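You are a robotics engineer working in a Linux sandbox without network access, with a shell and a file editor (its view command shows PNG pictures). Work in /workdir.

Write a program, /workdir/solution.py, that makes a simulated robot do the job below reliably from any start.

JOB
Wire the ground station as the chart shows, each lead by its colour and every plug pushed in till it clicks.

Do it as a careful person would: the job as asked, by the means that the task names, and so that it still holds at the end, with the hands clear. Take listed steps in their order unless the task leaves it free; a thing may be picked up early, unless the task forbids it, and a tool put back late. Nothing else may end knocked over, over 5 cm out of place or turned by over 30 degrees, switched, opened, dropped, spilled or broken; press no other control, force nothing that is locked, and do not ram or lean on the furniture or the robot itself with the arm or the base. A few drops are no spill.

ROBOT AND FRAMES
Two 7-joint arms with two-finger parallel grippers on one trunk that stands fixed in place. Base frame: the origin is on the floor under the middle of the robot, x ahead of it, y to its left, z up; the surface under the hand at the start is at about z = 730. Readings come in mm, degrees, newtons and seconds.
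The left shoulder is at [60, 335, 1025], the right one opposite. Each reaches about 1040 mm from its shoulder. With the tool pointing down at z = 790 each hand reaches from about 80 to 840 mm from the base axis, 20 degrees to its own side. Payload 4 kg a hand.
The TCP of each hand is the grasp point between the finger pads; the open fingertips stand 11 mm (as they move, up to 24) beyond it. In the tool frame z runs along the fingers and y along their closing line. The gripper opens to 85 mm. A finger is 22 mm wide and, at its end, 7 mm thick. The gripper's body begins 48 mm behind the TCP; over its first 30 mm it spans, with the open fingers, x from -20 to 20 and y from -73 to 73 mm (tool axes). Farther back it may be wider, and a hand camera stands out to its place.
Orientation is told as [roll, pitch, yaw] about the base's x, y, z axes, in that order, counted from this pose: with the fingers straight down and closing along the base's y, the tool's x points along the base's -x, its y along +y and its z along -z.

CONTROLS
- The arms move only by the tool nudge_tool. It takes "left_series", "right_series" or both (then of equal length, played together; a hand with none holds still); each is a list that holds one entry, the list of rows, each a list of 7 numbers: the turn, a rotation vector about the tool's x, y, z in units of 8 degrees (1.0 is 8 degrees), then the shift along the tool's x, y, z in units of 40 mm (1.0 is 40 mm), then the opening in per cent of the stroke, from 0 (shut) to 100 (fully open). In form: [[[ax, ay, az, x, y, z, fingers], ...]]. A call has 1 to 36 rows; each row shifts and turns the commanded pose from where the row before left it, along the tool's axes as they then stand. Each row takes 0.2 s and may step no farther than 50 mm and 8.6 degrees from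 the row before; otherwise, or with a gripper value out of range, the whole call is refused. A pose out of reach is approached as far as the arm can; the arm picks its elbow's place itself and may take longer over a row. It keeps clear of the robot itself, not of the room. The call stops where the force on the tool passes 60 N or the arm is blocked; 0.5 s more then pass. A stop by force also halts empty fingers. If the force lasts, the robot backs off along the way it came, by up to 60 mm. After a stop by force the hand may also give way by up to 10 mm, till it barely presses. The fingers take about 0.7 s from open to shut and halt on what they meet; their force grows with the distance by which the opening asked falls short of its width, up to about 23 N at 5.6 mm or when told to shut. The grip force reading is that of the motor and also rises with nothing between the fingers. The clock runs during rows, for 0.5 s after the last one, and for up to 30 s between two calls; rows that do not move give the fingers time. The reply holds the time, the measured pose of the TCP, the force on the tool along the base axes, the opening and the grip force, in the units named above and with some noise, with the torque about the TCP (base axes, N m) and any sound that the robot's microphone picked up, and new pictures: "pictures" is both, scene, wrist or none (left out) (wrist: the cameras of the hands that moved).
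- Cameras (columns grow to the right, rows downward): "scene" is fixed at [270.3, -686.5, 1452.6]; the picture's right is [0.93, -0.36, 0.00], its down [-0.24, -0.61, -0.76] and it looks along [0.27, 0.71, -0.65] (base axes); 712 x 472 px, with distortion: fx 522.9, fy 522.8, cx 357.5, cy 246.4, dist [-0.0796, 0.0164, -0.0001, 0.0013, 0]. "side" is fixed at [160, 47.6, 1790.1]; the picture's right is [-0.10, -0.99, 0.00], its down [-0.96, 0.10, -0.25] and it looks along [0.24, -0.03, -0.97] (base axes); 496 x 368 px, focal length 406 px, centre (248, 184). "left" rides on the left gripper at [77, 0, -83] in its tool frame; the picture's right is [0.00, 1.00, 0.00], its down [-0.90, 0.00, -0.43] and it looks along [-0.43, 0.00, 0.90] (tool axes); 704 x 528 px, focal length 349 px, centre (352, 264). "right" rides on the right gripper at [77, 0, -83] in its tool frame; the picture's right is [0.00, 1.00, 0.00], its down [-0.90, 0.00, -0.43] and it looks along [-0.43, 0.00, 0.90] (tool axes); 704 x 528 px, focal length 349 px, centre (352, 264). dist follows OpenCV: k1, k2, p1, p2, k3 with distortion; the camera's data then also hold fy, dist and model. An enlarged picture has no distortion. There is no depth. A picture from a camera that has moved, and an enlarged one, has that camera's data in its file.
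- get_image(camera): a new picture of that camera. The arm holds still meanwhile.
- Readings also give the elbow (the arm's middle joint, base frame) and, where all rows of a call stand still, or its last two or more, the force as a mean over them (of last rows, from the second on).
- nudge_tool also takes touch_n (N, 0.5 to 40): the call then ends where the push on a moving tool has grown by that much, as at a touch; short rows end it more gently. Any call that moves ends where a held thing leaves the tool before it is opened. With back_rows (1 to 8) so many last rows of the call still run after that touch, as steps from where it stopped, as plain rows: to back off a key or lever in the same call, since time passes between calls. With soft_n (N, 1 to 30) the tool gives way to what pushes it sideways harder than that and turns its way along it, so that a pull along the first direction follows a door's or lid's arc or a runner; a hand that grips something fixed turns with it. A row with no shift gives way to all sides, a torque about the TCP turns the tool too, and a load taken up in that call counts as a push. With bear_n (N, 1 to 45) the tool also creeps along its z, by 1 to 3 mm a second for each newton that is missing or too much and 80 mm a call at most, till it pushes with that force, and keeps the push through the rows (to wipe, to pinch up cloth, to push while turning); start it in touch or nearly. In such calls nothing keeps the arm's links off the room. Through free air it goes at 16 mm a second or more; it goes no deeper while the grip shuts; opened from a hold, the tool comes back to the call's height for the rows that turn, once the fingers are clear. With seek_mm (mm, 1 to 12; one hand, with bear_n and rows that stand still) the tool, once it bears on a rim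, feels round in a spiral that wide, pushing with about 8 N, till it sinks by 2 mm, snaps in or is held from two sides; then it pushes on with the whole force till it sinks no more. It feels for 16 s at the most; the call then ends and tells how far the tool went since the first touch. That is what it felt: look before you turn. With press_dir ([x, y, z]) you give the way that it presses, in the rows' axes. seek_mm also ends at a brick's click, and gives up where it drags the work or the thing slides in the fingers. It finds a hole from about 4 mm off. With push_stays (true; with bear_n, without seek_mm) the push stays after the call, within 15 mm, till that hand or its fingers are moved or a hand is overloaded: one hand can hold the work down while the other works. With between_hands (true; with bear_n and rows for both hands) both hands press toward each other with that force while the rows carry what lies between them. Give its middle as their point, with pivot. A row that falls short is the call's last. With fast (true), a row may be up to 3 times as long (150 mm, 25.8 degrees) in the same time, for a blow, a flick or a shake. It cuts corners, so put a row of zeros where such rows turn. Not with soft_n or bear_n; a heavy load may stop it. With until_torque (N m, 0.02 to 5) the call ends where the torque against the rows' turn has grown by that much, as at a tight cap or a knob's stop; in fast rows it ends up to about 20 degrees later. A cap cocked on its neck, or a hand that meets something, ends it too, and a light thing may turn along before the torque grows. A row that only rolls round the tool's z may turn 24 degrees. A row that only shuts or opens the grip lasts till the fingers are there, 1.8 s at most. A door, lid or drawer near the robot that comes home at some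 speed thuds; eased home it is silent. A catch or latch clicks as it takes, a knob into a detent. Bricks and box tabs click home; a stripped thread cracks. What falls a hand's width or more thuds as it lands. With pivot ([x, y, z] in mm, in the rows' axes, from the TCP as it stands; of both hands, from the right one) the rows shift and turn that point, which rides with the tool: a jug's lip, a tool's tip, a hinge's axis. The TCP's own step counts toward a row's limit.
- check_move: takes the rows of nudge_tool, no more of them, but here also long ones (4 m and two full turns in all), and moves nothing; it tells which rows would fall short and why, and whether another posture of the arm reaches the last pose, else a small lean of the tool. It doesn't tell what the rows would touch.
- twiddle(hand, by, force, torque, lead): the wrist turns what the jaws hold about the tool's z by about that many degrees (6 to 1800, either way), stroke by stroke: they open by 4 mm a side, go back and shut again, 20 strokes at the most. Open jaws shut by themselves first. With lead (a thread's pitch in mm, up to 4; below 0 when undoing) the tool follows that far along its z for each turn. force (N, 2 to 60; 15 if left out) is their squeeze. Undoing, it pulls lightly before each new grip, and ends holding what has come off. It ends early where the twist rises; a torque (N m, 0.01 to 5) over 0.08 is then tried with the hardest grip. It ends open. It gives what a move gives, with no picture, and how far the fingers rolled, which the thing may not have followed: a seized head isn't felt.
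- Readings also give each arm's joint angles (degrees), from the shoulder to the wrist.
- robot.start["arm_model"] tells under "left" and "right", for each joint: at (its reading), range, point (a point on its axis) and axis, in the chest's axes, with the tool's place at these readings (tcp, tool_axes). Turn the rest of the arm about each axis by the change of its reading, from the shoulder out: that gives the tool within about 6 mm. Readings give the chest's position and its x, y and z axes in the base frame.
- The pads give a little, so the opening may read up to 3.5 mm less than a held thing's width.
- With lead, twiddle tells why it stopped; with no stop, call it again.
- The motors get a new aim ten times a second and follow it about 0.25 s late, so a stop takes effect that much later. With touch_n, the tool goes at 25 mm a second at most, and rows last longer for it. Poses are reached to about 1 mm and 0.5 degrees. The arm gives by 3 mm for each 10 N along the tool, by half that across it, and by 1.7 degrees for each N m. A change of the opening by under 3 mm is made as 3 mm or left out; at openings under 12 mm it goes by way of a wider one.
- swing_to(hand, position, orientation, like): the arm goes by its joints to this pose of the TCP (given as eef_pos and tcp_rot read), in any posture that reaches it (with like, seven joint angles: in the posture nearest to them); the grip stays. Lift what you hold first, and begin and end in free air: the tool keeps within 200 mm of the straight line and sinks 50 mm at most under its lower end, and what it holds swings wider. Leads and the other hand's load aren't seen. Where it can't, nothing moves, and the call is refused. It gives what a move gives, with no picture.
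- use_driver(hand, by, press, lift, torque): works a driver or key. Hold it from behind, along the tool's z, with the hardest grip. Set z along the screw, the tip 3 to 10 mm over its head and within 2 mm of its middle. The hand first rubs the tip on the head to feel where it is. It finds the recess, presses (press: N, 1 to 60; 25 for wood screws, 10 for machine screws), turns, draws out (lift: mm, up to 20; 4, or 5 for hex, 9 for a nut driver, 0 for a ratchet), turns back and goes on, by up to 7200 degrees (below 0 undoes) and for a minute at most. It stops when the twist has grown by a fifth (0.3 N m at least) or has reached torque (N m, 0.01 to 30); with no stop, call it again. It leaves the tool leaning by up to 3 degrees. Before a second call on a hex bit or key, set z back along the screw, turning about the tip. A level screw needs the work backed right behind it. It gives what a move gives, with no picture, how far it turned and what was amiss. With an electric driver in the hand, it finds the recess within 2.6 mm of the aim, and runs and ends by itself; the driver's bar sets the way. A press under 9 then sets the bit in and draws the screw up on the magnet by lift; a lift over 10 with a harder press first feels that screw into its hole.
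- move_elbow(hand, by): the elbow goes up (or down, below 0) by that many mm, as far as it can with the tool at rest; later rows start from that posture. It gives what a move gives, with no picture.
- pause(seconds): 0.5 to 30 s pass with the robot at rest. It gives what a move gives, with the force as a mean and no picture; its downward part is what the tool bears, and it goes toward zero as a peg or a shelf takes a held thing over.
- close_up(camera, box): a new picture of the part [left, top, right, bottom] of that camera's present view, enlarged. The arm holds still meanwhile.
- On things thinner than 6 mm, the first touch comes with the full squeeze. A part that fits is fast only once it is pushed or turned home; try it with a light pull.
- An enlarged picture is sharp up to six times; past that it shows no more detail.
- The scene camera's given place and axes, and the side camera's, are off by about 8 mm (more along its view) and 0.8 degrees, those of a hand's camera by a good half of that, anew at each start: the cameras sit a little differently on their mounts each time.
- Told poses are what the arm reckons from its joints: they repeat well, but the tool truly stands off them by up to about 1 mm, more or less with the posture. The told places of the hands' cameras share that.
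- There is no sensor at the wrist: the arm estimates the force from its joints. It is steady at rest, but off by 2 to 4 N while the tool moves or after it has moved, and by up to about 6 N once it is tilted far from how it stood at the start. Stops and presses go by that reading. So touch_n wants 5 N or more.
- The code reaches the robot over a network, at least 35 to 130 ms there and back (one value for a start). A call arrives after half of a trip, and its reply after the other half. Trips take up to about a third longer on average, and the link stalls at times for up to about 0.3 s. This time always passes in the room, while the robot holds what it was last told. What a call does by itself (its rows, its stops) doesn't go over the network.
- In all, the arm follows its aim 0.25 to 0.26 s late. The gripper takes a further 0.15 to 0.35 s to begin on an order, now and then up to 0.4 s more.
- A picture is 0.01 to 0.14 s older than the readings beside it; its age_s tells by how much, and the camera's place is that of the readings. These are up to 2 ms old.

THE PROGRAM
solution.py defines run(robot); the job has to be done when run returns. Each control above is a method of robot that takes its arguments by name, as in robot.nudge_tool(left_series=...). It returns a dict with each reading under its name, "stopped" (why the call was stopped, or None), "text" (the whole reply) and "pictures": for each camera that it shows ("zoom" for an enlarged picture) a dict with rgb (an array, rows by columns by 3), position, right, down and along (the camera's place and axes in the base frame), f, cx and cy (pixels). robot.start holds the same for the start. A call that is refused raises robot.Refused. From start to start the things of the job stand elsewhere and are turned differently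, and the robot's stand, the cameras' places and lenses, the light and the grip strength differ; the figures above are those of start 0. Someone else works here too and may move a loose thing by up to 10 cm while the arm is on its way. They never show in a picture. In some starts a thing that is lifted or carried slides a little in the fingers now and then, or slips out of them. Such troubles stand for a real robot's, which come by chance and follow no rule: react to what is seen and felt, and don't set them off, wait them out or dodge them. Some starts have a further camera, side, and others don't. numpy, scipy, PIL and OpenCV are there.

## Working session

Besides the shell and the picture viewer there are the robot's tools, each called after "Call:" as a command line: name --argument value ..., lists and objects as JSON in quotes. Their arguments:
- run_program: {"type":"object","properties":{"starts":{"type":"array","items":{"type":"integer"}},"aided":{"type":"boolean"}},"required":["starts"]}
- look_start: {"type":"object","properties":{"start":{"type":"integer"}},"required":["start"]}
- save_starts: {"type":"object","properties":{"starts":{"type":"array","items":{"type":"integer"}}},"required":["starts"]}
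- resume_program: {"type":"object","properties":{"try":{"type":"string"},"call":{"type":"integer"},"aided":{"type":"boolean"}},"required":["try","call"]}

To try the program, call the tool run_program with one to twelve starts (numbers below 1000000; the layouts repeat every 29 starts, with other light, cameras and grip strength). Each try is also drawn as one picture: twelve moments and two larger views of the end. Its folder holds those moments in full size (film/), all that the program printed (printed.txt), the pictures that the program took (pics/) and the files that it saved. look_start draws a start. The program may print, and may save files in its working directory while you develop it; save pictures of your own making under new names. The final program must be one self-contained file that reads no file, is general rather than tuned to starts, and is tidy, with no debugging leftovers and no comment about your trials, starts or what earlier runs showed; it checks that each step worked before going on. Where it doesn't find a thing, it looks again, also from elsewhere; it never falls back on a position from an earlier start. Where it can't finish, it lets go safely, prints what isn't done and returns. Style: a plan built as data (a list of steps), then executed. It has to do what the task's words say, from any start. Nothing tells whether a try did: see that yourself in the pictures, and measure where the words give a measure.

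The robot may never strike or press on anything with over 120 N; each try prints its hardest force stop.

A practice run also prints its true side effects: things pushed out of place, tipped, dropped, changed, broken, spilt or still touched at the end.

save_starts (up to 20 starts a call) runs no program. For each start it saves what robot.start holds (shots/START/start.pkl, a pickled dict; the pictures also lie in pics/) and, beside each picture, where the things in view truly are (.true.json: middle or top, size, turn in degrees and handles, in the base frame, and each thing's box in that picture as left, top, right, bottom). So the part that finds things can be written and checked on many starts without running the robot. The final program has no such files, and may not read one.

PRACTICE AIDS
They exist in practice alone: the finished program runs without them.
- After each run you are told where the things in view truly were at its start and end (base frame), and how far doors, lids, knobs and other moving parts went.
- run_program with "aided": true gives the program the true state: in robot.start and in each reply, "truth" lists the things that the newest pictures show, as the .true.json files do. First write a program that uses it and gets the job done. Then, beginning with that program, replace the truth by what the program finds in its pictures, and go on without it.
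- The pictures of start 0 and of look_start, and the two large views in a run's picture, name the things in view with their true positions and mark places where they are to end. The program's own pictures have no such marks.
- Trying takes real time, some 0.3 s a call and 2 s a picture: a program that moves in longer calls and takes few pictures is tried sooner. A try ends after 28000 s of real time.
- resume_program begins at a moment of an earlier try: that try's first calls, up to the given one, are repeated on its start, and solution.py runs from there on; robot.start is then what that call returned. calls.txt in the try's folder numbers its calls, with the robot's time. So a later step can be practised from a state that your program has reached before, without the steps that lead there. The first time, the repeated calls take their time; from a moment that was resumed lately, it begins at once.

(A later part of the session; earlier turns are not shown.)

```bash
cd /workdir; cat src/d_job.py
```

```text
# ---------------------------------------------------------------- planning a hold

HOVER = 45.0             # how far above its hold the hand takes its last look at a plug
CARRY_Z = 62.0           # a plug at this height passes over those that are plugged in
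STAND_OFF = 14.0         # from the pin's tip to the unit while the plug is measured in the fingers

Hold = namedtuple("Hold", "tool opening penalty")
Move = namedtuple("Move", "arm hold approach target cost")


def hold_pose(plug, lean, back, flipped=False, aside=0.0):
    """The tool pose whose fingertips just clear the table and straddle a plug so far behind its body's front."""
    angle = np.radians(lean)
    height = 1.0 + FINGER * np.cos(angle) + FINGER_HALF * abs(np.sin(angle))
    flat = pose((*plug[:2, 3], 0), yaw=heading(plug)) @ pose((BODY - back, aside, 0), yaw=180 * flipped)
    return flat @ hand_pose((-(height - 6.5) * np.tan(angle), 0, height), lean=lean)


def finger_prints(plug, lead, back, aside, opening, thickness):
    """The points of the table that the fingers come down on and sweep while they shut."""
    xs = BODY - back + np.arange(-13, 12.1, 1.5)
    points = [lattice(xs, side * np.arange(lead.width / 2 + 3, opening / 2 + side * aside + thickness, 1.0), [0])
              for side in (1, -1)]
    flat = pose((*plug[:2, 3], 0), yaw=heading(plug))
    return apply(flat, np.concatenate([part.reshape(-1, 3) for part in points]))


def finger_places(plug, lead, ground):
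    """Ways to set the fingers down round a plug, as (penalty, back, aside, opening); clear ones first."""
    local = apply(inv(pose((*plug[:2, 3], 6), yaw=heading(plug))), ground.points)
    own = box_distance(local, (-TAIL - 8, -2.5, -9), (BODY + lead.pin, 2.5, 9)) < 2.5
    own |= box_distance(local, (-BODY, -lead.width / 2, -9), (BODY, lead.width / 2, 9)) < 2.5
    taken = np.max([ground.maps[colour] for colour in LEADS], 0) > 0.5
    taken = ndimage.binary_opening(taken & ~own, iterations=2)
    bodies = ground.distance_from(ground.distance_from(~taken) > 4) < 4.5
    from_cords, from_bodies = ground.distance_from(taken), ground.distance_from(bodies)
    places = []
    for back, (aside, play) in itertools.product((18, 21, 15, 24, 12), ((0, 13), (0, 8), (2.5, 12), (-2.5, 12))):
        opening = lead.width + play
        gaps = np.append(ground.read(from_cords, finger_prints(plug, lead, back, aside, opening, 7.5)),
                         ground.read(from_bodies, finger_prints(plug, lead, back, aside, opening, 14)))
        penalty = abs(back - 18) * 0.6 + 13 - play + abs(aside) + 3 * max(3 - gaps.min(), 0)
        places.append((penalty + (gaps == 0).sum() + 50 * (gaps.min() == 0), back, aside, opening))
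    return sorted(places)


def approaches(tool):
    """Ways from the travel height down to a low pose: upright, or along the fingers."""
    hover = backed(tool, HOVER)
    far = backed(tool, (TRAVEL_Z - tool[2, 3]) / -tool[2, 2])
    return [[raised(hover, TRAVEL_Z), hover, tool], [far, hover, tool]]


def carry_way(tool, grip, plug):
    """The way of a tool that lifts its plug, carries it over and lowers it to a pose."""
    start, end = tool @ grip, plug
    return [part @ inv(grip) for part in (start, raised(start, CARRY_Z), raised(end, CARRY_Z), end)]


def stand_off(socket, lead):
    return shifted(plug_before(socket_point(socket), lead.pin + STAND_OFF), (0, 0, -6))


# ---------------------------------------------------------------- the job

class Job:
    def __init__(self, robot):
        self.cell = Cell(robot)
        self.wired = {}          # socket -> colour of the plug that is in it
        self.ground = None       # the latest overview of the table

    def obstacles(self):
        return UNITS + [(socket_point(name) - (BODY + TAIL + 10, LEADS[colour].width / 2, 12),
                         socket_point(name) + (0, LEADS[colour].width / 2, 7)) for name, colour in self.wired.items()]

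    # ------------------------------------------------------------ finding the station

    def find_station(self):
        cell, candidates = self.cell, []
        for arm in cell.arms:
            arm.opening = STROKE
        for x, y, yaw, lean in ((420, 170, 0, 30), (420, 300, -10, 25), (380, 150, 0, 15), (480, 170, 0, 38)):
            cell.fly({arm: hand_pose((x, y * arm.sign, 235), yaw * arm.sign, lean) for arm in cell.arms}, strict=False)
            for arm in cell.arms:
                candidates += socket_candidates(arm.look())
            row, count = match_row(candidates)
            if count >= 6:
                cell.frame = cell.frame @ row
                return
        raise Trouble("the row of sockets was not found")

    def calibrate_cameras(self):
        cell, views = self.cell, []
        middle = SOCKETS["monitor VIDEO"].y / 2
        stations = ((-90, 160, 0, 30), (-70, 320, -28, 22), (-110, 170, 0, 0), (-70, 150, 30, 22), (-120, 230, 0, 15))
        for x, y, yaw, lean in stations:
            cell.fly({arm: hand_pose((x, middle + y * arm.sign, TRAVEL_Z), yaw * arm.sign, lean) for arm in cell.arms},
                     strict=False)
            views += [arm.look() for arm in cell.arms]
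        for reach in (18, 3):
            cell.frame, cell.mounts, counts = calibrate(views, cell.frame, cell.mounts, reach)
        note("frame", cell.frame[:3, 3], heading(cell.frame))
        if min(counts.values()) < 8:
            raise Trouble("the cameras saw too few sockets to be calibrated")

    # ------------------------------------------------------------ finding plugs

    def sight(self, arm):
        """A wide view with its colour maps and the pixels that neither fingers nor wired plugs cover."""
        view = arm.look()
        usable = np.zeros(view.rgb.shape[:2], np.float32)
        usable[:int(view.project(apply(arm.pose, (FINGER_HALF, 0, 12)))[1]) - 4] = 1
        for low, high in self.obstacles()[len(UNITS):]:
            corners = lattice(*zip(np.add(low, (8, -2, 3)), np.add(high, (0, 2, 2)))).reshape(-1, 3)
            cv2.fillConvexPoly(usable, hull_of(view.project(corners)).astype(np.int32), 0.0)
        return view, self.cell.colours(view, learn=True), usable

    def overview(self, shift=(0, 0)):
        cell = self.cell
        for arm in cell.arms:
            arm.opening = STROKE
        cell.fly({arm: hand_pose((-85 + shift[0], -305 + (190 + shift[1]) * arm.sign, 275), lean=-10) for arm in cell.arms})
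        self.ground = Ground([self.sight(arm) for arm in cell.arms], (-340, -950), (-1, 340), 1.25)
        note_ground(self.ground)

    def loose_plugs(self, colour):
        """The plugs of a lead that are not in a socket yet, the leftmost first."""
        count = sum(socket not in self.wired for socket in CHART[colour])
        found = []
        for shift in ((0, 0), (-70, 130), (25, -40), (0, 260)):
            if self.ground is None or any(shift):
                self.overview(shift)
            for score, plug in self.ground.plugs(colour, count):
                note("coarse", colour, round(score, 2), plug[:3, 3], heading(plug))
                if score > 0.72 and all(norm(plug[:3, 3] - other[:3, 3]) > 12 for other in found):
                    found.append(plug)
            if len(found) >= count:
                break
        if not found:
            raise Trouble(f"no loose {colour} plug was found")
        return sorted(found[:count], key=lambda plug: -plug[1, 3])

    def inspect(self, colour, guess):
        """Look straight down on a plug. Returns its pose, the sight of it and the ground round it."""
        cell, lead = self.cell, LEADS[colour]
        arm = max(cell.arms, key=lambda arm: arm.sign * apply(cell.frame, guess[:3, 3])[1])
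        tool = hand_pose((0, 0, TRAVEL_Z + 15), lean=-10)
        eye = (min(guess[0, 3], -40), guess[1, 3], 0)
        tool = shifted(tool, (eye - apply(tool, CAMERA)) * (1, 1, 0))
        cell.fly({arm: tool, cell.other(arm): cell.other(arm).parking})
        view = arm.look(guess[:3, 3], 170)
        maps = cell.colours(view)
        ground = Ground([(view, maps, np.ones_like(maps[colour]))], guess[:2, 3] - 60, guess[:2, 3] + 60, 0.5)
        for image in ground.maps.values():
            image[ground.points[..., 0] > -1] = 0
        score, plug = ground.plugs(colour, 1)[0]
        sight = (view, maps[colour])
        plug, share = fit_plug([sight], lead, plug, np.array([5, 5, 1, 2, 2, 10.0]), (3, 1.5, 1))
        note_plug("inspect", self, colour, plug, score, share)
        if score < 0.65 or share < 0.4:
            raise Trouble(f"the {colour} plug is not where it was seen")
        return plug, sight, ground

    # ------------------------------------------------------------ choosing how to take a plug

    def holds(self, plug, places, leans, flips):
        """The holds on a plug at which the gripper touches nothing else, with the ways down to them."""
        for (penalty, back, aside, opening), lean, flipped in itertools.product(places, leans, flips):
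            tool = hold_pose(plug, lean, back, flipped, aside)
            ways = [way for way in approaches(tool) if clearance(way, opening, self.obstacles()) > 3]
            if ways:
                yield Hold(tool, opening, penalty + 2 * leans.index(lean) + 6 * flipped), ways

    def moves(self, hold, ways, onward, target, cost=0.0):
        """The arms that can take a hold and then follow a way, the cost growing as their reach gets tight."""
        for arm, way in itertools.product(self.cell.arms, ways):
            margin = arm.reach_margin(way + onward)
            if margin > 0:
                across = -arm.sign * np.mean([apply(self.cell.frame, tool[:3, 3])[1] for tool in (way[-1], onward[-1])])
                yield Move(arm, hold, way + onward, target,
                           cost + hold.penalty + max(25 - margin, 0) / 5 + max(across, -50) / 40)

    def direct_moves(self, plug, lead, socket, places):
        """Moves that take a plug from where it lies into its socket."""
        home = plug_before(socket_point(socket), 0)
        for hold, ways in self.holds(plug, places, [25, 16, 30, 6], [False]):
            grip = inv(hold.tool) @ pose((*plug[:2, 3], lead.height / 2), yaw=heading(plug))
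            grip[1, 3] = 0
            onward = carry_way(hold.tool, grip, stand_off(socket, lead))
            onward += [part @ inv(grip) for part in (shifted(home, (-lead.pin - 3, 0, 0)), home)]
            if clearance(onward, lead.width + 4, self.obstacles()) > 3:
                yield from self.moves(hold, ways, onward + [backed(onward[-1], HOVER)], None)

    def resting_places(self, plug, colour, socket):
        """Free places of the table from which a plug can go straight into its socket, the handiest first."""
        lead, ground = LEADS[colour], self.ground
        others = np.max([ground.maps[other] for other in LEADS if other != colour], 0) > 0.5
        bare = ndimage.binary_closing((ground.maps["table"] > 0.5) | (ground.maps[colour] > 0.2), iterations=2)
        room = ground.distance_from(others | ~bare)
        outline = lattice(np.arange(-30, 25, 4), np.arange(-24, 25, 4), [0]).reshape(-1, 3)
        spots = []
        for x, y, yaw in itertools.product((-45, -60, -80, -105, -130), range(-180, 181, 20), (0, 25, -25)):
            spot = pose((x, SOCKETS[socket].y + y, lead.height / 2), yaw=yaw)
            gaps = ground.read(room, apply(spot, outline))
            moved = norm(spot[:2, 3] - plug[:2, 3])
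            if moved > 15 or abs(wrapped(heading(plug) - yaw)) > 20:
                spots.append((0.05 * (moved + abs(y) + abs(yaw) + abs(x + 80)) + max(8 - gaps.min(), 0)
                              + 0.5 * (gaps < 1).sum(), spot))
        good = ((cost, spot) for cost, spot in sorted(spots, key=lambda item: item[0])
                if any(move.arm.reach_margin(move.approach[:3]) > 12
                       for move in self.direct_moves(spot, lead, socket, [(0, 18, 0, lead.width + 13)])))
        return list(itertools.islice(good, 6))

    def shifting_moves(self, plug, colour, socket, places):
        """Moves that only lay a plug down where it is easier to take."""
        lead, spots = LEADS[colour], self.resting_places(plug, colour, socket)
        for hold, ways in self.holds(plug, places, [10, 0, 22, -12, -22], [False, True]):
            grip = inv(hold.tool) @ pose((*plug[:2, 3], lead.height / 2), yaw=heading(plug))
            for cost, spot in spots:
                onward = carry_way(hold.tool, grip, spot)
                onward.append(backed(onward[-1], HOVER))
                if clearance(onward, hold.opening, self.obstacles()) > 3:
                    yield from self.moves(hold, ways, onward, spot, cost)

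    def first_feasible(self, moves):
        """The cheapest of the moves that the robot's own check lets through."""
        moves = sorted(moves, key=lambda move: move.cost)
        for arm in dict.fromkeys(move.arm for move in moves):
            self.cell.make_room(arm)
            kinds = {}
            for move in moves:
                if move.arm is arm:
                    kinds.setdefault(tuple(np.round(move.hold.tool[:3, 2], 2)) + (heading(move.hold.tool) > 0,
                                     round(move.approach[0][0, 3] / 30)), move)
            for move in list(kinds.values())[:8]:
                if arm.can_follow(move.approach):
                    return move
        return None

    # ------------------------------------------------------------ handling a plug

    def pick(self, move, colour, plug, sight):
        """Take a plug after a second look from close by. Returns its pose in the tool frame."""
        arm, lead = move.arm, LEADS[colour]
        top, hover, tool = move.approach[:3]
        arm.opening = move.hold.opening
        arm.travel([top])
        arm.travel([hover], step=30, rest=1)
        view = arm.look(plug[:3, 3], 90)
        close = (view, self.cell.colours(view)[colour])
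        raised_plug, _ = fit_plug([sight, close], lead, plug, np.array([4, 4, 3, 6, 6, 4.0]), (4, 2, 1.2))
        seen, share = fit_plug([close], lead, raised_plug, np.array([2, 2, 0.5, 2, 1, 1.5]), (2, 1))
        note_plug("hover", self, colour, seen, 0, share)
        if share < 0.35:
            raise Trouble(f"the {colour} plug is not where it was seen")
        change = pose((*seen[:2, 3], 0), yaw=heading(seen)) @ inv(pose((*plug[:2, 3], 0), yaw=heading(plug)))
        tool = change @ tool
        if not arm.move([backed(tool, 16), tool], step=8, touch_n=7):
            if arm.pose[2, 3] > tool[2, 3] + 5:
                raise Trouble(f"the fingers met something above the {colour} plug")
            arm.move([shifted(arm.pose, (0, 0, 0.8))])
        note("down", arm.pose[:3, 3] - tool[:3, 3])
        arm.set_fingers(0)
        self.check_hold(arm, colour)
        grip = inv(arm.pose) @ seen
        return pose((grip[0, 3], 0, grip[2, 3])) @ upright(grip)

    def check_hold(self, arm, colour):
        if abs(arm.read("gripper_width") - LEADS[colour].width) > 2:
            raise Trouble(f"the fingers do not hold the {colour} plug")

    def carry(self, arm, colour, grip, target):
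        way = carry_way(arm.pose, grip, target)[1:]
        arm.travel(way, step=20, rest=1, touch_n=12)
        self.check_hold(arm, colour)

    def measure(self, arm, colour, socket, grip):
        """The plug's pose in the tool frame and its socket's place, both from one picture."""
        view = arm.look(apply(arm.pose @ grip, (BODY, 0, 3)), 70)
        image = self.cell.colours(view)[colour]
        plug, share = fit_plug([(view, image)], LEADS[colour], arm.pose @ grip,
                               np.array([2.5, 2, 1.5, 1.5, 4, 0.7]), (4, 2, 1, 0.6))
        point = trace_rim(view, SOCKETS[socket].shape, socket_point(socket), 3.0)
        note_plug("held", self, colour, plug, 0, share)
        note("  grip change", (inv(grip) @ inv(arm.pose) @ plug)[:3, 3], turn_between(arm.pose @ grip, plug),
             "socket", None if point is None else point - socket_point(socket))
        if share < 0.35:
            raise Trouble(f"the {colour} plug has slipped in the fingers")
        return inv(arm.pose) @ plug, socket_point(socket) if point is None else point

    def insert(self, arm, colour, socket, grip):
        """Bring the held plug's pin into the socket and push till it clicks; tells whether it did."""
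        cell, lead = self.cell, LEADS[colour]
        grip, point = self.measure(arm, colour, socket, grip)
        tip = apply(grip, (BODY + lead.pin, 0, 0))
        grip = pose(tip) @ upright(grip) @ pose((-BODY - lead.pin, 0, 0))

        def tool_at(gap):
            return plug_before(point, gap) @ inv(grip)

        def gap():
            return point[0] - apply(arm.pose @ grip, (BODY, 0, 0))[0]

        if clearance([tool_at(0)], lead.width, UNITS) < 0.5:
            raise Trouble(f"the {colour} plug sits badly in the fingers")
        arm.travel([tool_at(lead.pin + 4)], step=8, rest=1)
        arm.settle(tool_at(lead.pin + 4))
        idle, clicks = arm.force, cell.clicks
        arm.move([tool_at(-1)], step=2, touch_n=7)
        note("touch gap", gap(), (arm.pose - tool_at(gap()))[:3, 3], arm.force - idle)
        if gap() > lead.pin - 1.5:
            arm.press(16, seek_mm=3)
            note("seek gap", gap(), (arm.pose - tool_at(gap()))[:3, 3], arm.force - idle)
        for force in (21, 25, 30):
            if cell.clicks == clicks and -1.5 < gap() < lead.pin - 1:
                arm.press(force)
                note("press", force, "gap", gap(), arm.force - idle)
        self.ease(arm, idle)
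        if cell.clicks == clicks and gap() > lead.pin - 1:
            arm.move([shifted(arm.pose, (-STAND_OFF, 0, -6))], step=5, rest=1)
            raise Trouble(f"the {colour} plug did not enter its socket")
        return cell.clicks > clicks

    @staticmethod
    def ease(arm, idle):
        """Take the push off a plug, so that the hand stands still when it lets go."""
        for _ in range(4):
            push = (idle - arm.force)[0]
            if push < 4:
                return
            arm.move([shifted(arm.pose, (-push / 1.8, 0, 0))], step=4, rest=2)

    def withdraw(self, arm, colour):
        """Let go and rise to the travel height."""
        if arm.opening < LEADS[colour].width:
            arm.set_fingers(max(arm.read("gripper_width"), LEADS[colour].width) + 9)
        if arm.pose[2, 3] < TRAVEL_Z - 5:
            ways = [way[::-1] for way in approaches(arm.pose)]
            way = max(ways, key=lambda way: min(clearance(way[1:], arm.opening, self.obstacles()),
                                                arm.reach_margin(way) + 5, 8))
            arm.move(way[1:], step=25)
        self.ground = None

    def lay_down(self, arm, colour):
        """Lower a plug that is still in the fingers to the table below it."""
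        if arm.opening == 0 and arm.read("gripper_width") > 3:
            tool = arm.pose
            lowest = apply(tool, gripper_points(LEADS[colour].width))[:, 2].min()
            arm.move([shifted(tool, (0, 0, min(1.5 - lowest, 0)))], step=8, touch_n=7)

    # ------------------------------------------------------------ steps

    def plug_in(self, colour, socket):
        lead = LEADS[colour]
        for _ in range(4):
            plugs = self.loose_plugs(colour)
            guess = plugs[0 if socket == CHART[colour][0] else -1]
            self.ground, overview = None, self.ground
            plug, sight, ground = self.inspect(colour, guess)
            self.ground = overview
            places = finger_places(plug, lead, ground)[:8]
            note("places", [tuple(np.round(place, 1).tolist()) for place in places[:3]])
            places = [place for place in places if place[0] < places[0][0] + 30]
            move = (self.first_feasible(self.direct_moves(plug, lead, socket, places))
                    or self.first_feasible(self.shifting_moves(plug, colour, socket, places[:3])))
            if move is None:
                raise Trouble(f"no way to take the {colour} plug was found")
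            arm = move.arm
            note("move", arm.side, "lean", np.degrees(np.arcsin(-move.hold.tool[2, 0])), "cost", move.cost,
                 None if move.target is None else (move.target[:3, 3], heading(move.target)))
            try:
                grip = self.pick(move, colour, plug, sight)
                if move.target is not None:
                    self.carry(arm, colour, grip, shifted(move.target, (0, 0, 5)))
                    self.lay_down(arm, colour)
                    continue
                self.carry(arm, colour, grip, stand_off(socket, lead))
                clicked = self.insert(arm, colour, socket, grip)
                self.wired[socket] = colour
                note("WIRED", socket, clicked)
                return
            except Trouble:
                self.lay_down(arm, colour)
                raise
            finally:
                self.withdraw(arm, colour)
        raise Trouble(f"the {colour} plug did not come to lie well")

    def park(self):
        self.cell.fly({arm: arm.parking for arm in self.cell.arms})


def upright(grip):
    """The turn of a plug between flat fingers: only its pitch about their closing line is free."""
    axis = grip[:3, 0] * (1, 0, 1) / np.hypot(grip[0, 0], grip[2, 0])
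    across = np.array([0.0, np.sign(grip[1, 1]), 0.0])
    turn = np.eye(4)
    turn[:3, :3] = np.stack([axis, across, np.cross(axis, across)], 1)
    return turn


Step = namedtuple("Step", "action arguments tries")


def run(robot):
    job = Job(robot)
    plan = [Step("find_station", (), 1), Step("calibrate_cameras", (), 2)]
    plan += [Step("plug_in", (colour, socket), 3) for colour in CHART for socket in CHART[colour]]
    plan += [Step("park", (), 1)]
    while plan:
        step = plan.pop(0)
        note("STEP", step)
        try:
            getattr(job, step.action)(*step.arguments)
        except Trouble as trouble:
            job.ground = None
            print(f"{step.action} {step.arguments}: {trouble}")
            if step.tries > 1:
                plan.insert(0, step._replace(tries=step.tries - 1))
    missing = [name for name in SOCKETS if name not in job.wired]
    print("not wired: " + ", ".join(missing) if missing else "all leads are wired")
```

```bash
cd /workdir; cat runs/008_start7/log.txt | cut -c1-220; ls runs/008_start7
```

```text
[  0     0] STEP (find_station () 1)
[  3     2] STEP (calibrate_cameras () 2)
[ 18    13] calib [-1.9 -4.7 -0.8 -0.1 -0.2 -0.3  0.5  1.7  5.8  0.1  0.   0.7] {'left': 29, 'right': 23} 52 0.25
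[ 18    13] calib [-1.9 -4.7 -0.8 -0.1 -0.2 -0.3  0.5  2.2  5.8  0.2  0.   0.7] {'left': 29, 'right': 26} 55 0.26
[ 18    13] frame [626.6 250.  730.1] -0.16
[ 18    13] STEP (plug_in (yellow recorder AV IN) 3)
[ 21    18] coarse yellow 0.99 [-45.  -22.5   6.5] -7.50
[ 21    18] coarse yellow 0.99 [ -60.  -116.2    6.5] -7.50
[ 23    21] inspect yellow [-46.4 -22.    7.4] [ 0.2  0.5 -9. ] score 1.00 share 0.92 err [1.  0.9 1.5] -0 tilt 90
[ 23    21] places [(0.0, 18.0, 0.0, 26.0), (1.8, 15.0, 0.0, 26.0), (1.8, 21.0, 0.0, 26.0)]
[ 24    21] check left every row is in reach
[ 24    21] move left lean 25.00 cost -1.25 None
[ 27    26] hover yellow [-46.7 -23.1   5.8] [-4.  -1.5 -9.9] score 0.00 share 1.00 err [ 0.8 -0.3 -0.1] -1 tilt 90
[ 28    29] down [ 1.1  1.  -0.2]
[ 31    36] held yellow [-42.4 -60.   34.2] [ 0.3 -0.1 -0.3] score 0.00 share 0.80 err [ 1.   0.1 -0.8] -0 tilt 88
[ 31    36]   grip change [0.2 0.4 0.3] [ 0.1 -0.1 -0.3] socket [ 0.  -0.1 -0.9]
[ 35    41]   reply stopped in row 6 (left hand): the force on the tool changed by as much as was asked; the commanded pose now li 
[ 35    41] touch gap 13.31 [-0.1 -0.1  0.2] [-1.4 -3.6  0.7]
[ 36    45]   reply stopped in row 5 (left hand): it sank and bears again, or is held from two sides; the commanded pose is now th 
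[ 36    45]   text ['the left tool went since the first touch: [8.3, 0.3, 1.7]']
[ 36    45] seek gap 5.58 [0.7 0.  2.1] [-1.1 -0.7  2.1]
[ 37    46] press 21 gap 5.52 [-21.8   2.2   7. ]
[ 38    48]   reply  snap
[ 38    48] press 25 gap -0.06 [-23.7   0.8   6.9]
[ 39    50] WIRED recorder AV IN True
[ 41    54] STEP (plug_in (yellow receiver AV OUT) 3)
[ 44    57] coarse yellow 0.97 [ -46.2 -130.     6.5] 0.00
[ 46    61] inspect yellow [ -46.8 -128.6    7. ] [-0.1  0.2  5.1] score 0.98 share 0.97 err [0.4 0.7 1.1] -0 tilt 90
[ 46    61] places [(0.0, 18.0, 0.0, 26.0), (1.8, 15.0, 0.0, 26.0), (1.8, 21.0, 0.0, 26.0)]
[ 47    61] check left every row is in reach
[ 47    61] move left lean 25.00 cost -1.25 None
[ 50    66] hover yellow [ -46.6 -129.2    5.9] [-0.2 -1.6  4.1] score 0.00 share 1.00 err [0.6 0.  0. ] -1 tilt 90
[ 51    68] down [ 0.7 -0.9  0.6]
[ 54    76] held yellow [ -42.4 -169.    33.2] [ 0.8 -0.  -0.4] score 0.00 share 0.77 err [ 1.7  0.1 -0.7] -1 tilt 88
[ 54    76]   grip change [ 0.4  0.5 -0. ] [ 0.7 -0.2 -0.4] socket [ 0.   0.1 -0.7]
[ 58    81]   reply stopped in row 7 (left hand): the force on the tool changed by as much as was asked; the commanded pose now li 
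[ 58    81] touch gap 7.73 [-0.  -0.3  0.9] [ 2.4 -0.5 -1.9]
[ 59    82]   reply  snap
[ 59    82] press 21 gap -0.18 [-13.3   3.1   3. ]
[ 60    84] WIRED receiver AV OUT True
[ 62    87] STEP (plug_in (red receiver 12 V) 3)
[ 65    91] coarse red 0.98 [ -90.  -190.     6.5] 15.00
[ 65    91] coarse red 0.98 [ -61.2 -280.     6.5] 15.00
[ 67    94] inspect red [ -90.8 -188.3    6.4] [-0.3  0.3 18.2] score 0.97 share 1.00 err [1.2 1.  0.4] 0 tilt 90
[ 67    94] places [(0.0, 18.0, 0.0, 26.0), (1.8, 21.0, 0.0, 26.0), (3.5, 18.0, -2.5, 25.0)]
[ 68    94] check left every row is in reach
[ 68    94] move left lean 25.00 cost -0.97 None
[ 71    99] hover red [ -90.6 -188.8    5.6] [-1.7 -0.8 17.5] score 0.00 share 1.00 err [ 1.4  0.5 -0.3] -1 tilt 90
[ 72   102] down [ 0.8  0.6 -0.1]
[ 75   110] held red [ -38.4 -229.6   33.7] [ 0.5 -0.6 -0.4] score 0.00 share 0.86 err [ 1.5 -0.5 -0.3] -1 tilt 89
[ 75   110]   grip change [ 0.   0.3 -0. ] [ 0.3 -0.3 -0.5] socket [ 0.  -0.1 -0.7]
[ 77   113]   reply stopped in row 8 (left hand): the force on the tool changed by as much as was asked; the commanded pose now li 
[ 77   113] touch gap 5.12 [0.  0.1 0.3] [ 2.5 -1.2 -3.1]
[ 78   115]   reply  snap
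[ 78   115] press 21 gap -0.32 [-16.9   4.9   5.7]
[ 79   116] WIRED receiver 12 V True
[ 81   120] STEP (plug_in (red battery OUT A) 3)
[ 84   124] coarse red 0.98 [ -58.8 -280.     6.5] 15.00
[ 86   128] inspect red [ -59.2 -281.1    6.4] [ 0.9  0.5 13.5] score 0.99 share 1.00 err [ 0.5  0.  -0.5] -1 tilt 90
[ 86   128] places [(0.0, 18.0, 0.0, 26.0), (1.8, 15.0, 0.0, 26.0), (1.8, 21.0, 0.0, 26.0)]
[ 87   128] check right every row is in reach
[ 87   128] move right lean 25.00 cost -1.25 None
[ 90   134] hover red [ -59.3 -280.7    8. ] [ 3.3  0.7 14.1] score 0.00 share 1.00 err [0.4 0.5 1.1] -0 tilt 90
[ 91   136] down [0.4 0.4 0.1]
[ 94   144] held red [ -38.8 -345.3   33.2] [-0.2  0.5 -0.1] score 0.00 share 0.74 err [ 0.8 -0.2  1.3] -0 tilt 90
[ 94   144]   grip change [-0. -0. -0.] [-0.   0.5  0.1] socket [0.  0.3 0.3]
[ 98   150]   reply stopped in row 8 (right hand): the force on the tool changed by as much as was asked; the commanded pose now l 
[ 98   150] touch gap 6.54 [-0.   0.1  0.5] [ 1.  -0.2 -0.6]
[ 99   151]   reply  snap
[ 99   151] press 21 gap 0.58 [-20.5  -4.6   6.2]
[100   153] WIRED battery OUT A True
[102   156] STEP (plug_in (blue battery OUT B) 3)
[105   160] coarse blue 0.98 [-118.8 -412.5    6.5] -7.50
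[105   160] coarse blue 0.98 [-128.8 -517.5    6.5] -7.50
[107   164] inspect blue [-117.5 -412.9    5.9] [-0.2  0.1 -6.4] score 1.00 share 1.00 err [-0.1  0.4 -0. ] -1 tilt 90
[107   164] places [(0.0, 18.0, 0.0, 26.0), (1.8, 15.0, 0.0, 26.0), (1.8, 21.0, 0.0, 26.0)]
[108   164] check right every row is in reach
[108   164] move right lean 25.00 cost -1.25 None
[111   169] hover blue [-117.  -413.1    7.1] [ 0.2  0.1 -6.5] score 0.00 share 1.00 err [0.4 0.2 1.2] -1 tilt 90
[112   172] down [0.8 0.5 0.1]
[115   181] held blue [ -37.5 -404.8   34.2] [-0.3  0.   0.1] score 0.00 share 0.68 err [0.9 0.3 0.3] 1 tilt 90
[115   181]   grip change [ 0.3 -0.   0.2] [-0.2  0.1  0.2] socket [0.  0.2 0.2]
[119   186]   reply stopped in row 8 (right hand): the force on the tool changed by as much as was asked; the commanded pose now l 
[119   186] touch gap 5.35 [0.1 0.5 0.4] [ 1.7 -1.  -1.9]
[120   188]   reply  snap
[120   188] press 21 gap -0.24 [-17.3  -2.    3.9]
[121   189] WIRED battery OUT B True
[123   193] STEP (plug_in (blue monitor 12 V) 3)
[126   197] coarse blue 0.99 [-120.  -521.2    6.5] -45.00
[128   201] inspect blue [-120.7 -519.7    6.5] [  0.1   0.6 -43.9] score 1.00 share 1.00 err [ 0.4 -0.3  0.6] -0 tilt 90
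[128   201] places [(0.0, 18.0, 0.0, 26.0), (1.8, 15.0, 0.0, 26.0), (1.8, 21.0, 0.0, 26.0)]
[129   201] check right every row is in reach
[129   201] move right lean 30.00 cost 2.75 None
[132   207] hover blue [-120.5 -520.     7.4] [ -1.6   0.7 -43.5] score 0.00 share 0.88 err [ 0.6 -0.7  1.5] 0 tilt 90
[133   209] down [-1.  -0.2 -0.1]
[136   219] held blue [ -37.2 -539.8   34.6] [0.  0.1 0.1] score 0.00 share 0.72 err [-0.2  0.3  0.7] 1 tilt 90
[136   219]   grip change [0.1 0.1 0.8] [-0.1 -0.2  0.1] socket [0.  0.5 0.5]
[140   223]   reply stopped in row 4 (right hand): the force on the tool changed by as much as was asked; the commanded pose now l 
[140   223] touch gap 9.77 [0.1 0.6 0.6] [0.4 1.6 1.1]
[141   228]   reply stopped in row 5 (right hand): it sank and bears again, or is held from two sides; the commanded pose is now t snap
[141   228]   text ['the right tool went since the first touch: [7.9, -0.5, 2.4]']
[141   228] seek gap 0.96 [1.7 0.2 2.9] [-2.1  1.1  0.6]
[141   228] WIRED monitor 12 V True
[143   231] STEP (plug_in (white recorder SCREEN) 3)
[146   236] coarse white 1.00 [ -95.  -583.8    6. ] 0.00
[146   236] coarse white 0.96 [-107.5   47.5    6. ] 0.00
[148   240] inspect white [-111.3   48.3    7. ] [0.  0.5 1.6] score 0.97 share 0.87 err [0.9 0.7 1.1] 0 tilt 90
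[148   240] places [(0.0, 18.0, 0.0, 34.0), (1.8, 15.0, 0.0, 34.0), (1.8, 21.0, 0.0, 34.0)]
[149   240] check left every row is in reach
[149   240] move left lean 25.00 cost -1.25 None
[152   246] hover white [-111.3   47.6    4.8] [ 0.2 -2.9  1.5] score 0.00 share 1.00 err [ 0.9 -0.  -1.1] 0 tilt 90
[153   248] down [ 0.2  0.4 -0.4]
[156   257] held white [-36.2   1.   34.5] [ 0.1 -0.3  0. ] score 0.00 share 0.76 err [ 1.9  0.1 -1.4] -0 tilt 87
[156   257]   grip change [ 0.7  0.5 -0.2] [ 0.5  0.  -0.1] socket [ 0.   0.5 -0.8]
[160   262]   reply stopped in row 4 (left hand): the force on the tool changed by as much as was asked; the commanded pose now li 
[160   262] touch gap 8.81 [-0.  -0.1  0.6] [1.1 0.1 0.9]
[161   274]   reply stopped in row 5 (left hand): it sank and bears again, or is held from two sides; the commanded pose is now th 
[161   274]   text ['the left tool went since the first touch: [6.0, 0.1, 4.7]']
[161   274] seek gap 4.18 [ 3.9 -0.3  5.3] [ 1.1  0.2 -0.3]
[162   276] press 21 gap 4.10 [-20.2   2.2   7. ]
[163   277] press 25 gap 3.59 [-24.9   1.3   8.5]
[164   279] press 30 gap 0.49 [-25.4   2.5   6.2]
[165   281] WIRED recorder SCREEN False
[167   285] STEP (plug_in (white monitor VIDEO) 3)
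[170   289] coarse white 1.00 [ -95.  -583.8    6. ] 0.00
[172   293] inspect white [ -94.4 -582.1    7.8] [-0.   0.6  1.7] score 1.00 share 1.00 err [-0.   0.2  1.9] -0 tilt 90
[172   293] places [(0.0, 18.0, 0.0, 34.0), (1.8, 15.0, 0.0, 34.0), (1.8, 21.0, 0.0, 34.0)]
[173   293] check right every row is in reach
[173   293] move right lean 30.00 cost 2.75 None
[176   298] hover white [ -94.2 -581.6    7.1] [ 0.3 -1.   1.6] score 0.00 share 1.00 err [0.2 0.7 1.2] -1 tilt 90
[177   301] down [-0.1 -0.6  0.4]
[180   309] held white [ -36.8 -610.2   33.8] [-0.2 -0.6 -0. ] score 0.00 share 0.76 err [0.5 0.9 0.8] -0 tilt 89
[180   309]   grip change [-0.1 -0.3 -0. ] [-0.2 -0.8  0.1] socket [0.  0.6 0.7]
[184   314]   reply stopped in row 6 (right hand): the force on the tool changed by as much as was asked; the commanded pose now l 
[184   314] touch gap 6.28 [-0.1  0.1  0.4] [-1.   0.6  1.1]
[185   316]   reply  snap
[185   316] press 21 gap -0.52 [-20.1  -0.1   6. ]
[186   317] WIRED monitor VIDEO True
[188   321] STEP (park () 1)
[189   323] PRINT all leads are wired
[189   323] cpu 20.28
calls.txt
d001_021_ground.jpg
d002_023_inspect_yellow.jpg
d003_027_hover_yellow.jpg
d004_031_held_yellow.jpg
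d005_044_ground.jpg
d006_046_inspect_yellow.jpg
d007_050_hover_yellow.jpg
d008_054_held_yellow.jpg
d009_065_ground.jpg
d010_067_inspect_red.jpg
d011_071_hover_red.jpg
d012_075_held_red.jpg
d013_084_ground.jpg
d014_086_inspect_red.jpg
d015_090_hover_red.jpg
d016_094_held_red.jpg
d017_105_ground.jpg
d018_107_inspect_blue.jpg
d019_111_hover_blue.jpg
d020_115_held_blue.jpg
d021_126_ground.jpg
d022_128_inspect_blue.jpg
d023_132_hover_blue.jpg
d024_136_held_blue.jpg
d025_146_ground.jpg
d026_148_inspect_white.jpg
d027_152_hover_white.jpg
d028_156_held_white.jpg
d029_170_ground.jpg
d030_172_inspect_white.jpg
d031_176_hover_white.jpg
d032_180_held_white.jpg
film
film.png
fits.pkl
log.txt
pics
printed.txt
solution.py
```

```bash
cd /workdir; cat runs/008_start0/log.txt | cut -c1-220 | grep -v "check \|text " 
```

```text
[  0     0] STEP (find_station () 1)
[  3     2] STEP (calibrate_cameras () 2)
[ 18    13] calib [ 2.9  1.1  1.2 -0.4 -0.3  0.3 -1.5  2.1 -1.1 -0.1 -0.   0.4] {'left': 29, 'right': 25} 54 0.26
[ 18    13] calib [ 3.1  1.   1.2 -0.4 -0.4  0.3 -1.5  2.  -1.1 -0.1 -0.   0.4] {'left': 29, 'right': 25} 54 0.27
[ 18    13] frame [524.2 249.  730.8] 0.01
[ 18    13] STEP (plug_in (yellow recorder AV IN) 3)
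[ 21    17] coarse yellow 0.98 [ -90.  -191.2    6.5] -22.50
[ 21    17] coarse yellow 0.97 [-125.  -280.     6.5] -22.50
[ 23    21] inspect yellow [ -89.8 -190.7    7.3] [  0.    0.4 -21.3] score 1.00 share 0.77 err [-0.7 -0.5  2.1] -0 tilt 90
[ 23    21] places [(0.0, 18.0, 0.0, 26.0), (1.8, 15.0, 0.0, 26.0), (1.8, 21.0, 0.0, 26.0)]
[ 24    21] move left lean 25.00 cost -1.25 None
[ 27    26] hover yellow [ -89.8 -190.1    8. ] [  2.8   0.  -20.3] score 0.00 share 1.00 err [-0.6  0.1  2.8] 1 tilt 90
[ 28    29] down [0.2 0.9 0.2]
[ 31    40] held yellow [-42.1 -61.   34.5] [-0.5  0.3  0.3] score 0.00 share 0.86 err [-0.8 -1.   2.3] 0 tilt 90
[ 31    40]   grip change [-0.2 -0.4  0.1] [-0.4  0.4  0.5] socket [0.  0.6 0.7]
[ 33    43]   reply stopped in row 8 (left hand): the force on the tool changed by as much as was asked; the commanded pose now li 
[ 33    43] touch gap 7.19 [-0.1  0.3  0.5] [ 2.6 -0.  -0.2]
[ 34    44]   reply  snap
[ 34    44] press 21 gap 0.03 [-16.2   3.3   7.7]
[ 35    46] WIRED recorder AV IN True
[ 37    50] STEP (plug_in (yellow receiver AV OUT) 3)
[ 40    53] coarse yellow 0.95 [-123.8 -260.     6.5] -82.50
[ 42    57] inspect yellow [-122.6 -257.5    7.2] [  0.2   0.3 -82.3] score 1.00 share 0.81 err [-0.1 -1.6  2. ] -1 tilt 90
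[ 42    57] places [(0.0, 18.0, 0.0, 26.0), (1.8, 15.0, 0.0, 26.0), (1.8, 21.0, 0.0, 26.0)]
[ 44    63] move left lean 25.00 cost -1.05 None
[ 47    69] hover yellow [-122.2 -257.3    5.7] [ -0.4  -0.3 -80.8] score 0.00 share 0.99 err [ 0.4 -1.3  0.5] 0 tilt 90
[ 48    72] down [ 0.1  0.1 -0.2]
[ 51    82] held yellow [ -43.6 -171.2   34. ] [-0.  -1.6  0.1] score 0.00 share 0.85 err [ 0.6 -0.2  0.8] 1 tilt 90
[ 51    82]   grip change [-1.  -0.4  0.4] [-0.1 -1.4  0.3] socket [0.  0.8 0.1]
[ 55    87]   reply stopped in row 9 (left hand): the force on the tool changed by as much as was asked; the commanded pose now li 
[ 55    87] touch gap 5.93 [-0.   0.6  0.1] [ 3.  -1.1 -1.4]
[ 56    89]   reply  snap
[ 56    89] press 21 gap -1.30 [-16.1   3.6   4.7]
[ 57    90] WIRED receiver AV OUT True
[ 59    94] STEP (plug_in (red receiver 12 V) 3)
[ 62    98] coarse red 0.99 [-100.  -301.2    6.5] -52.50
[ 62    98] coarse red 0.82 [ -20.  -197.5    6.5] -30.00
[ 64   101] inspect red [ -24.4 -195.2    7. ] [ -2.2   0.5 -33.4] score 0.99 share 0.97 err [-0.2 -1.2 -1.2] -0 tilt 80
[ 64   101] places [(94.1, 12.0, -2.5, 25.0), (95.6, 12.0, 0.0, 21.0), (106.3, 15.0, -2.5, 25.0)]
[ 64   101] PRINT plug_in ('red', 'receiver 12 V'): no way to take the red plug was found
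[ 64   101] STEP (plug_in (red receiver 12 V) 2)
[ 67   105] coarse red 0.99 [-100.  -301.2    6.5] -52.50
[ 67   105] coarse red 0.81 [ -21.2 -196.2    6.5] -30.00
[ 69   109] inspect red [ -24.8 -195.2    7.2] [ -0.2   0.6 -32.9] score 0.99 share 0.98 err [-0.6 -1.3 -1. ] 0 tilt 80
[ 69   109] places [(93.1, 12.0, -2.5, 25.0), (94.6, 12.0, 0.0, 21.0), (105.3, 15.0, -2.5, 25.0)]
[ 69   109] PRINT plug_in ('red', 'receiver 12 V'): no way to take the red plug was found
[ 69   109] STEP (plug_in (red receiver 12 V) 1)
[ 72   113] coarse red 0.99 [-101.2 -298.8    6.5] -52.50
[ 72   113] coarse red 0.84 [ -20.  -196.2    6.5] -30.00
[ 74   117] inspect red [ -24.7 -195.2    7. ] [ -1.7   0.7 -33.2] score 0.99 share 0.96 err [-0.4 -1.2 -1.2] -0 tilt 80
[ 74   117] places [(90.1, 12.0, -2.5, 25.0), (92.6, 12.0, 0.0, 21.0), (104.3, 15.0, -2.5, 25.0)]
[ 74   117] PRINT plug_in ('red', 'receiver 12 V'): no way to take the red plug was found
[ 74   117] STEP (plug_in (red battery OUT A) 3)
[ 77   121] coarse red 0.99 [-100.  -301.2    6.5] -52.50
[ 77   121] coarse red 0.83 [ -20.  -197.5    6.5] -30.00
[ 79   124] inspect red [ -99.2 -300.9    7.2] [ -0.    0.5 -53. ] score 1.00 share 0.99 err [-0.9 -1.   2. ] 0 tilt 90
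[ 79   124] places [(0.0, 18.0, 0.0, 26.0), (1.8, 15.0, 0.0, 26.0), (1.8, 21.0, 0.0, 26.0)]
[ 80   124] move right lean 25.00 cost -1.25 None
[ 83   130] hover red [ -99.4 -301.5    7.1] [ -1.   -0.3 -52.9] score 0.00 share 1.00 err [-1.2 -1.5  1.9] 0 tilt 90
[ 84   133] down [-0.1 -0.1 -0.7]
[ 87   141] held red [ -38.5 -345.9   33.1] [ 0.  -0.2 -0.2] score 0.00 share 0.72 err [-0.2 -1.   1.9] -0 tilt 90
[ 87   141]   grip change [-0.5 -1.3  0.3] [ 0.1 -0.2 -0.2] socket [0.  0.1 0.6]
[ 91   147]   reply stopped in row 5 (right hand): the force on the tool changed by as much as was asked; the commanded pose now l 
[ 91   147] touch gap 8.08 [ 0.  -0.   0.6] [-0.3 -1.8  0.2]
[ 92   148]   reply  snap
[ 92   148] press 21 gap -0.64 [-14.3  -3.4   5.2]
[ 93   150] WIRED battery OUT A True
[ 95   154] STEP (plug_in (blue battery OUT B) 3)
[ 98   158] coarse blue 1.00 [-133.8 -417.5    6.5] 22.50
[ 98   158] coarse blue 0.98 [ -96.2 -516.2    6.5] 22.50
[100   162] inspect blue [-132.6 -418.9    7. ] [ 0.1  0.5 20.1] score 0.99 share 1.00 err [-0.3 -1.   1.8] 0 tilt 90
[100   162] places [(0.0, 18.0, 0.0, 26.0), (1.8, 15.0, 0.0, 26.0), (1.8, 21.0, 0.0, 26.0)]
[101   162] move right lean 16.00 cost 0.75 None
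[104   167] hover blue [-132.5 -418.9    7.8] [ 0.   1.3 20.1] score 0.00 share 1.00 err [-0.2 -1.   2.6] 0 tilt 90
[105   170] down [ 0.9 -0.3 -0.2]
[108   179] held blue [ -38.3 -406.4   33.8] [ 0.1 -0.3  0.1] score 0.00 share 0.68 err [-1.1 -1.5  2.6] 0 tilt 92
[108   179]   grip change [ 0.1 -1.1  0.2] [ 0.1 -0.5 -0.1] socket [0.  0.  0.5]
[112   184]   reply stopped in row 7 (right hand): the force on the tool changed by as much as was asked; the commanded pose now l 
[112   184] touch gap 7.88 [0.  0.7 0.4] [-2.7 -0.1  0.7]
[113   186]   reply  snap
[113   186] press 21 gap 0.25 [-16.1  -2.7   7.9]
[114   187] WIRED battery OUT B True
[116   191] STEP (plug_in (blue monitor 12 V) 3)
[119   195] coarse blue 0.99 [ -87.5 -521.2    6.5] -22.50
[121   199] inspect blue [ -88.7 -520.8    6.9] [ -0.1   0.6 -21.3] score 1.00 share 1.00 err [-0.4 -0.8  1.7] -0 tilt 90
[121   199] places [(0.0, 18.0, 0.0, 26.0), (1.8, 15.0, 0.0, 26.0), (1.8, 21.0, 0.0, 26.0)]
[123   203] move left lean 30.00 cost 10.96 None
[126   211] hover blue [ -87.9 -520.1    6.6] [  1.1  -0.8 -20.5] score 0.00 share 0.99 err [ 0.4 -0.1  1.4] 1 tilt 90
[127   214] down [-0.3 -0.8 -0.1]
[130   222] held blue [ -38.5 -539.8   34.4] [-0.5  0.8  0.5] score 0.00 share 0.85 err [-0.2  0.2  1.2] 1 tilt 89
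[130   222]   grip change [-0.3 -0.4 -0.1] [-0.4  0.9  0.5] socket [ 0.   1.1 -0.4]
[134   227]   reply stopped in row 7 (left hand): the force on the tool changed by as much as was asked; the commanded pose now li 
[134   227] touch gap 7.56 [0.  0.1 0.4] [-2.4  0.3 -0.4]
[135   228]   reply  snap
[135   228] press 21 gap 0.08 [-16.2   6.5   4.5]
[137   231] WIRED monitor 12 V True
[139   234] STEP (plug_in (white recorder SCREEN) 3)
[142   238] coarse white 0.99 [ -63.8 -476.2    6. ] 0.00
[142   238] coarse white 0.99 [-65.  153.8   6. ] 0.00
[144   242] inspect white [-68.3 153.8   7.4] [-0.1  0.5 -0.4] score 0.97 share 0.86 err [-1.7 -1.3  2.2] -0 tilt 90
[144   242] places [(0.0, 18.0, 0.0, 34.0), (1.8, 15.0, 0.0, 34.0), (1.8, 21.0, 0.0, 34.0)]
[145   242] move left lean 16.00 cost 0.75 None
[148   247] hover white [-67.9 155.    7.6] [-1.7 -0.9 -0.6] score 0.00 share 1.00 err [-1.2  0.   2.4] -1 tilt 90
[149   250] down [ 1.1 -0.   0.1]
[152   262] held white [-37.4   0.1  33.4] [-0.  -0.5 -0.2] score 0.00 share 0.70 err [-0.7  0.   2.2] -0 tilt 89
[152   262]   grip change [ 0.2  0.1 -0.8] [ 0.  -0.4 -0. ] socket [0.  0.  0.4]
[156   266]   reply stopped in row 6 (left hand): the force on the tool changed by as much as was asked; the commanded pose now li 
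[156   266] touch gap 8.05 [0.1 0.8 0.3] [-0.6  2.4  0.4]
[157   283]   reply stopped in row 5 (left hand): it sank and bears again, or is held from two sides; the commanded pose is now th 
[157   283] seek gap 3.49 [2.8 2.8 4.2] [-1.2  0.7  0.5]
[158   285] press 21 gap 2.83 [-20.4   2.1   6.9]
[159   287] press 25 gap 1.70 [-24.    1.8   5.6]
[160   288]   reply  snap
[160   288] press 30 gap -1.84 [-28.1   1.7   4.4]
[161   290] WIRED recorder SCREEN True
[163   294] STEP (plug_in (white monitor VIDEO) 3)
[166   297] coarse white 0.98 [ -62.5 -477.5    6. ] 0.00
[168   301] inspect white [ -61.1 -476.6    6.9] [0.2 0.2 1.2] score 0.97 share 0.53 err [ 5.7 -0.7  0.7] -1 tilt 85
[168   301] places [(1.1, 18.0, 0.0, 34.0), (1.8, 15.0, 0.0, 34.0), (3.2, 21.0, 0.0, 34.0)]
[169   301] move right lean 10.00 cost 8.78 ([ -60. -490.    6.] -25.00)
[172   314] hover white [ -66.6 -477.1    8.4] [-0.   9.4  1.8] score 0.00 share 0.85 err [ 0.2 -1.2  2.3] -0 tilt 85
[173   316] down [ 0.3 -0.2  0.1]
[181   333] coarse white 0.99 [ -57.5 -491.2    6. ] -15.00
[183   336] inspect white [ -57.8 -490.5    7.7] [ -0.2   0.4 -13.8] score 1.00 share 0.87 err [ 0.  -1.4  1.5] 0 tilt 86
[183   336] places [(0.0, 18.0, 0.0, 34.0), (1.8, 15.0, 0.0, 34.0), (1.8, 21.0, 0.0, 34.0)]
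[184   336] move right lean 30.00 cost 5.54 None
[187   342] hover white [ -58.3 -490.7    7.6] [  0.    1.8 -14.1] score 0.00 share 1.00 err [-0.4 -1.6  1.4] -0 tilt 86
[188   344] down [ 0.1 -0.4  0.3]
[191   355] held white [ -37.6 -611.5   34.4] [ 0.   0.3 -0.1] score 0.00 share 0.75 err [-1.8 -1.5  2.2] 1 tilt 89
[191   355]   grip change [-0.3 -1.6  0.4] [ 0.4  0.1 -0.1] socket [ 0.  -0.1  0.5]
[195   359]   reply stopped in row 4 (right hand): the force on the tool changed by as much as was asked; the commanded pose now l 
[195   359] touch gap 9.59 [ 0.  -0.   0.2] [-0.3 -0.5  0.8]
[196   376] seek gap 3.89 [ 1.2 -2.1  4.1] [-6.5 -1.1 -2.6]
[197   378] press 21 gap 3.77 [-22.6  -3.5   4. ]
[198   380] press 25 gap 3.41 [-24.2  -3.4   4. ]
[199   381]   reply  snap
[199   381] press 30 gap -2.34 [-27.8  -3.8   0.9]
[200   383] WIRED monitor VIDEO True
[202   387] STEP (park () 1)
[203   389] PRINT not wired: receiver 12 V
[203   389] cpu 34.57
```

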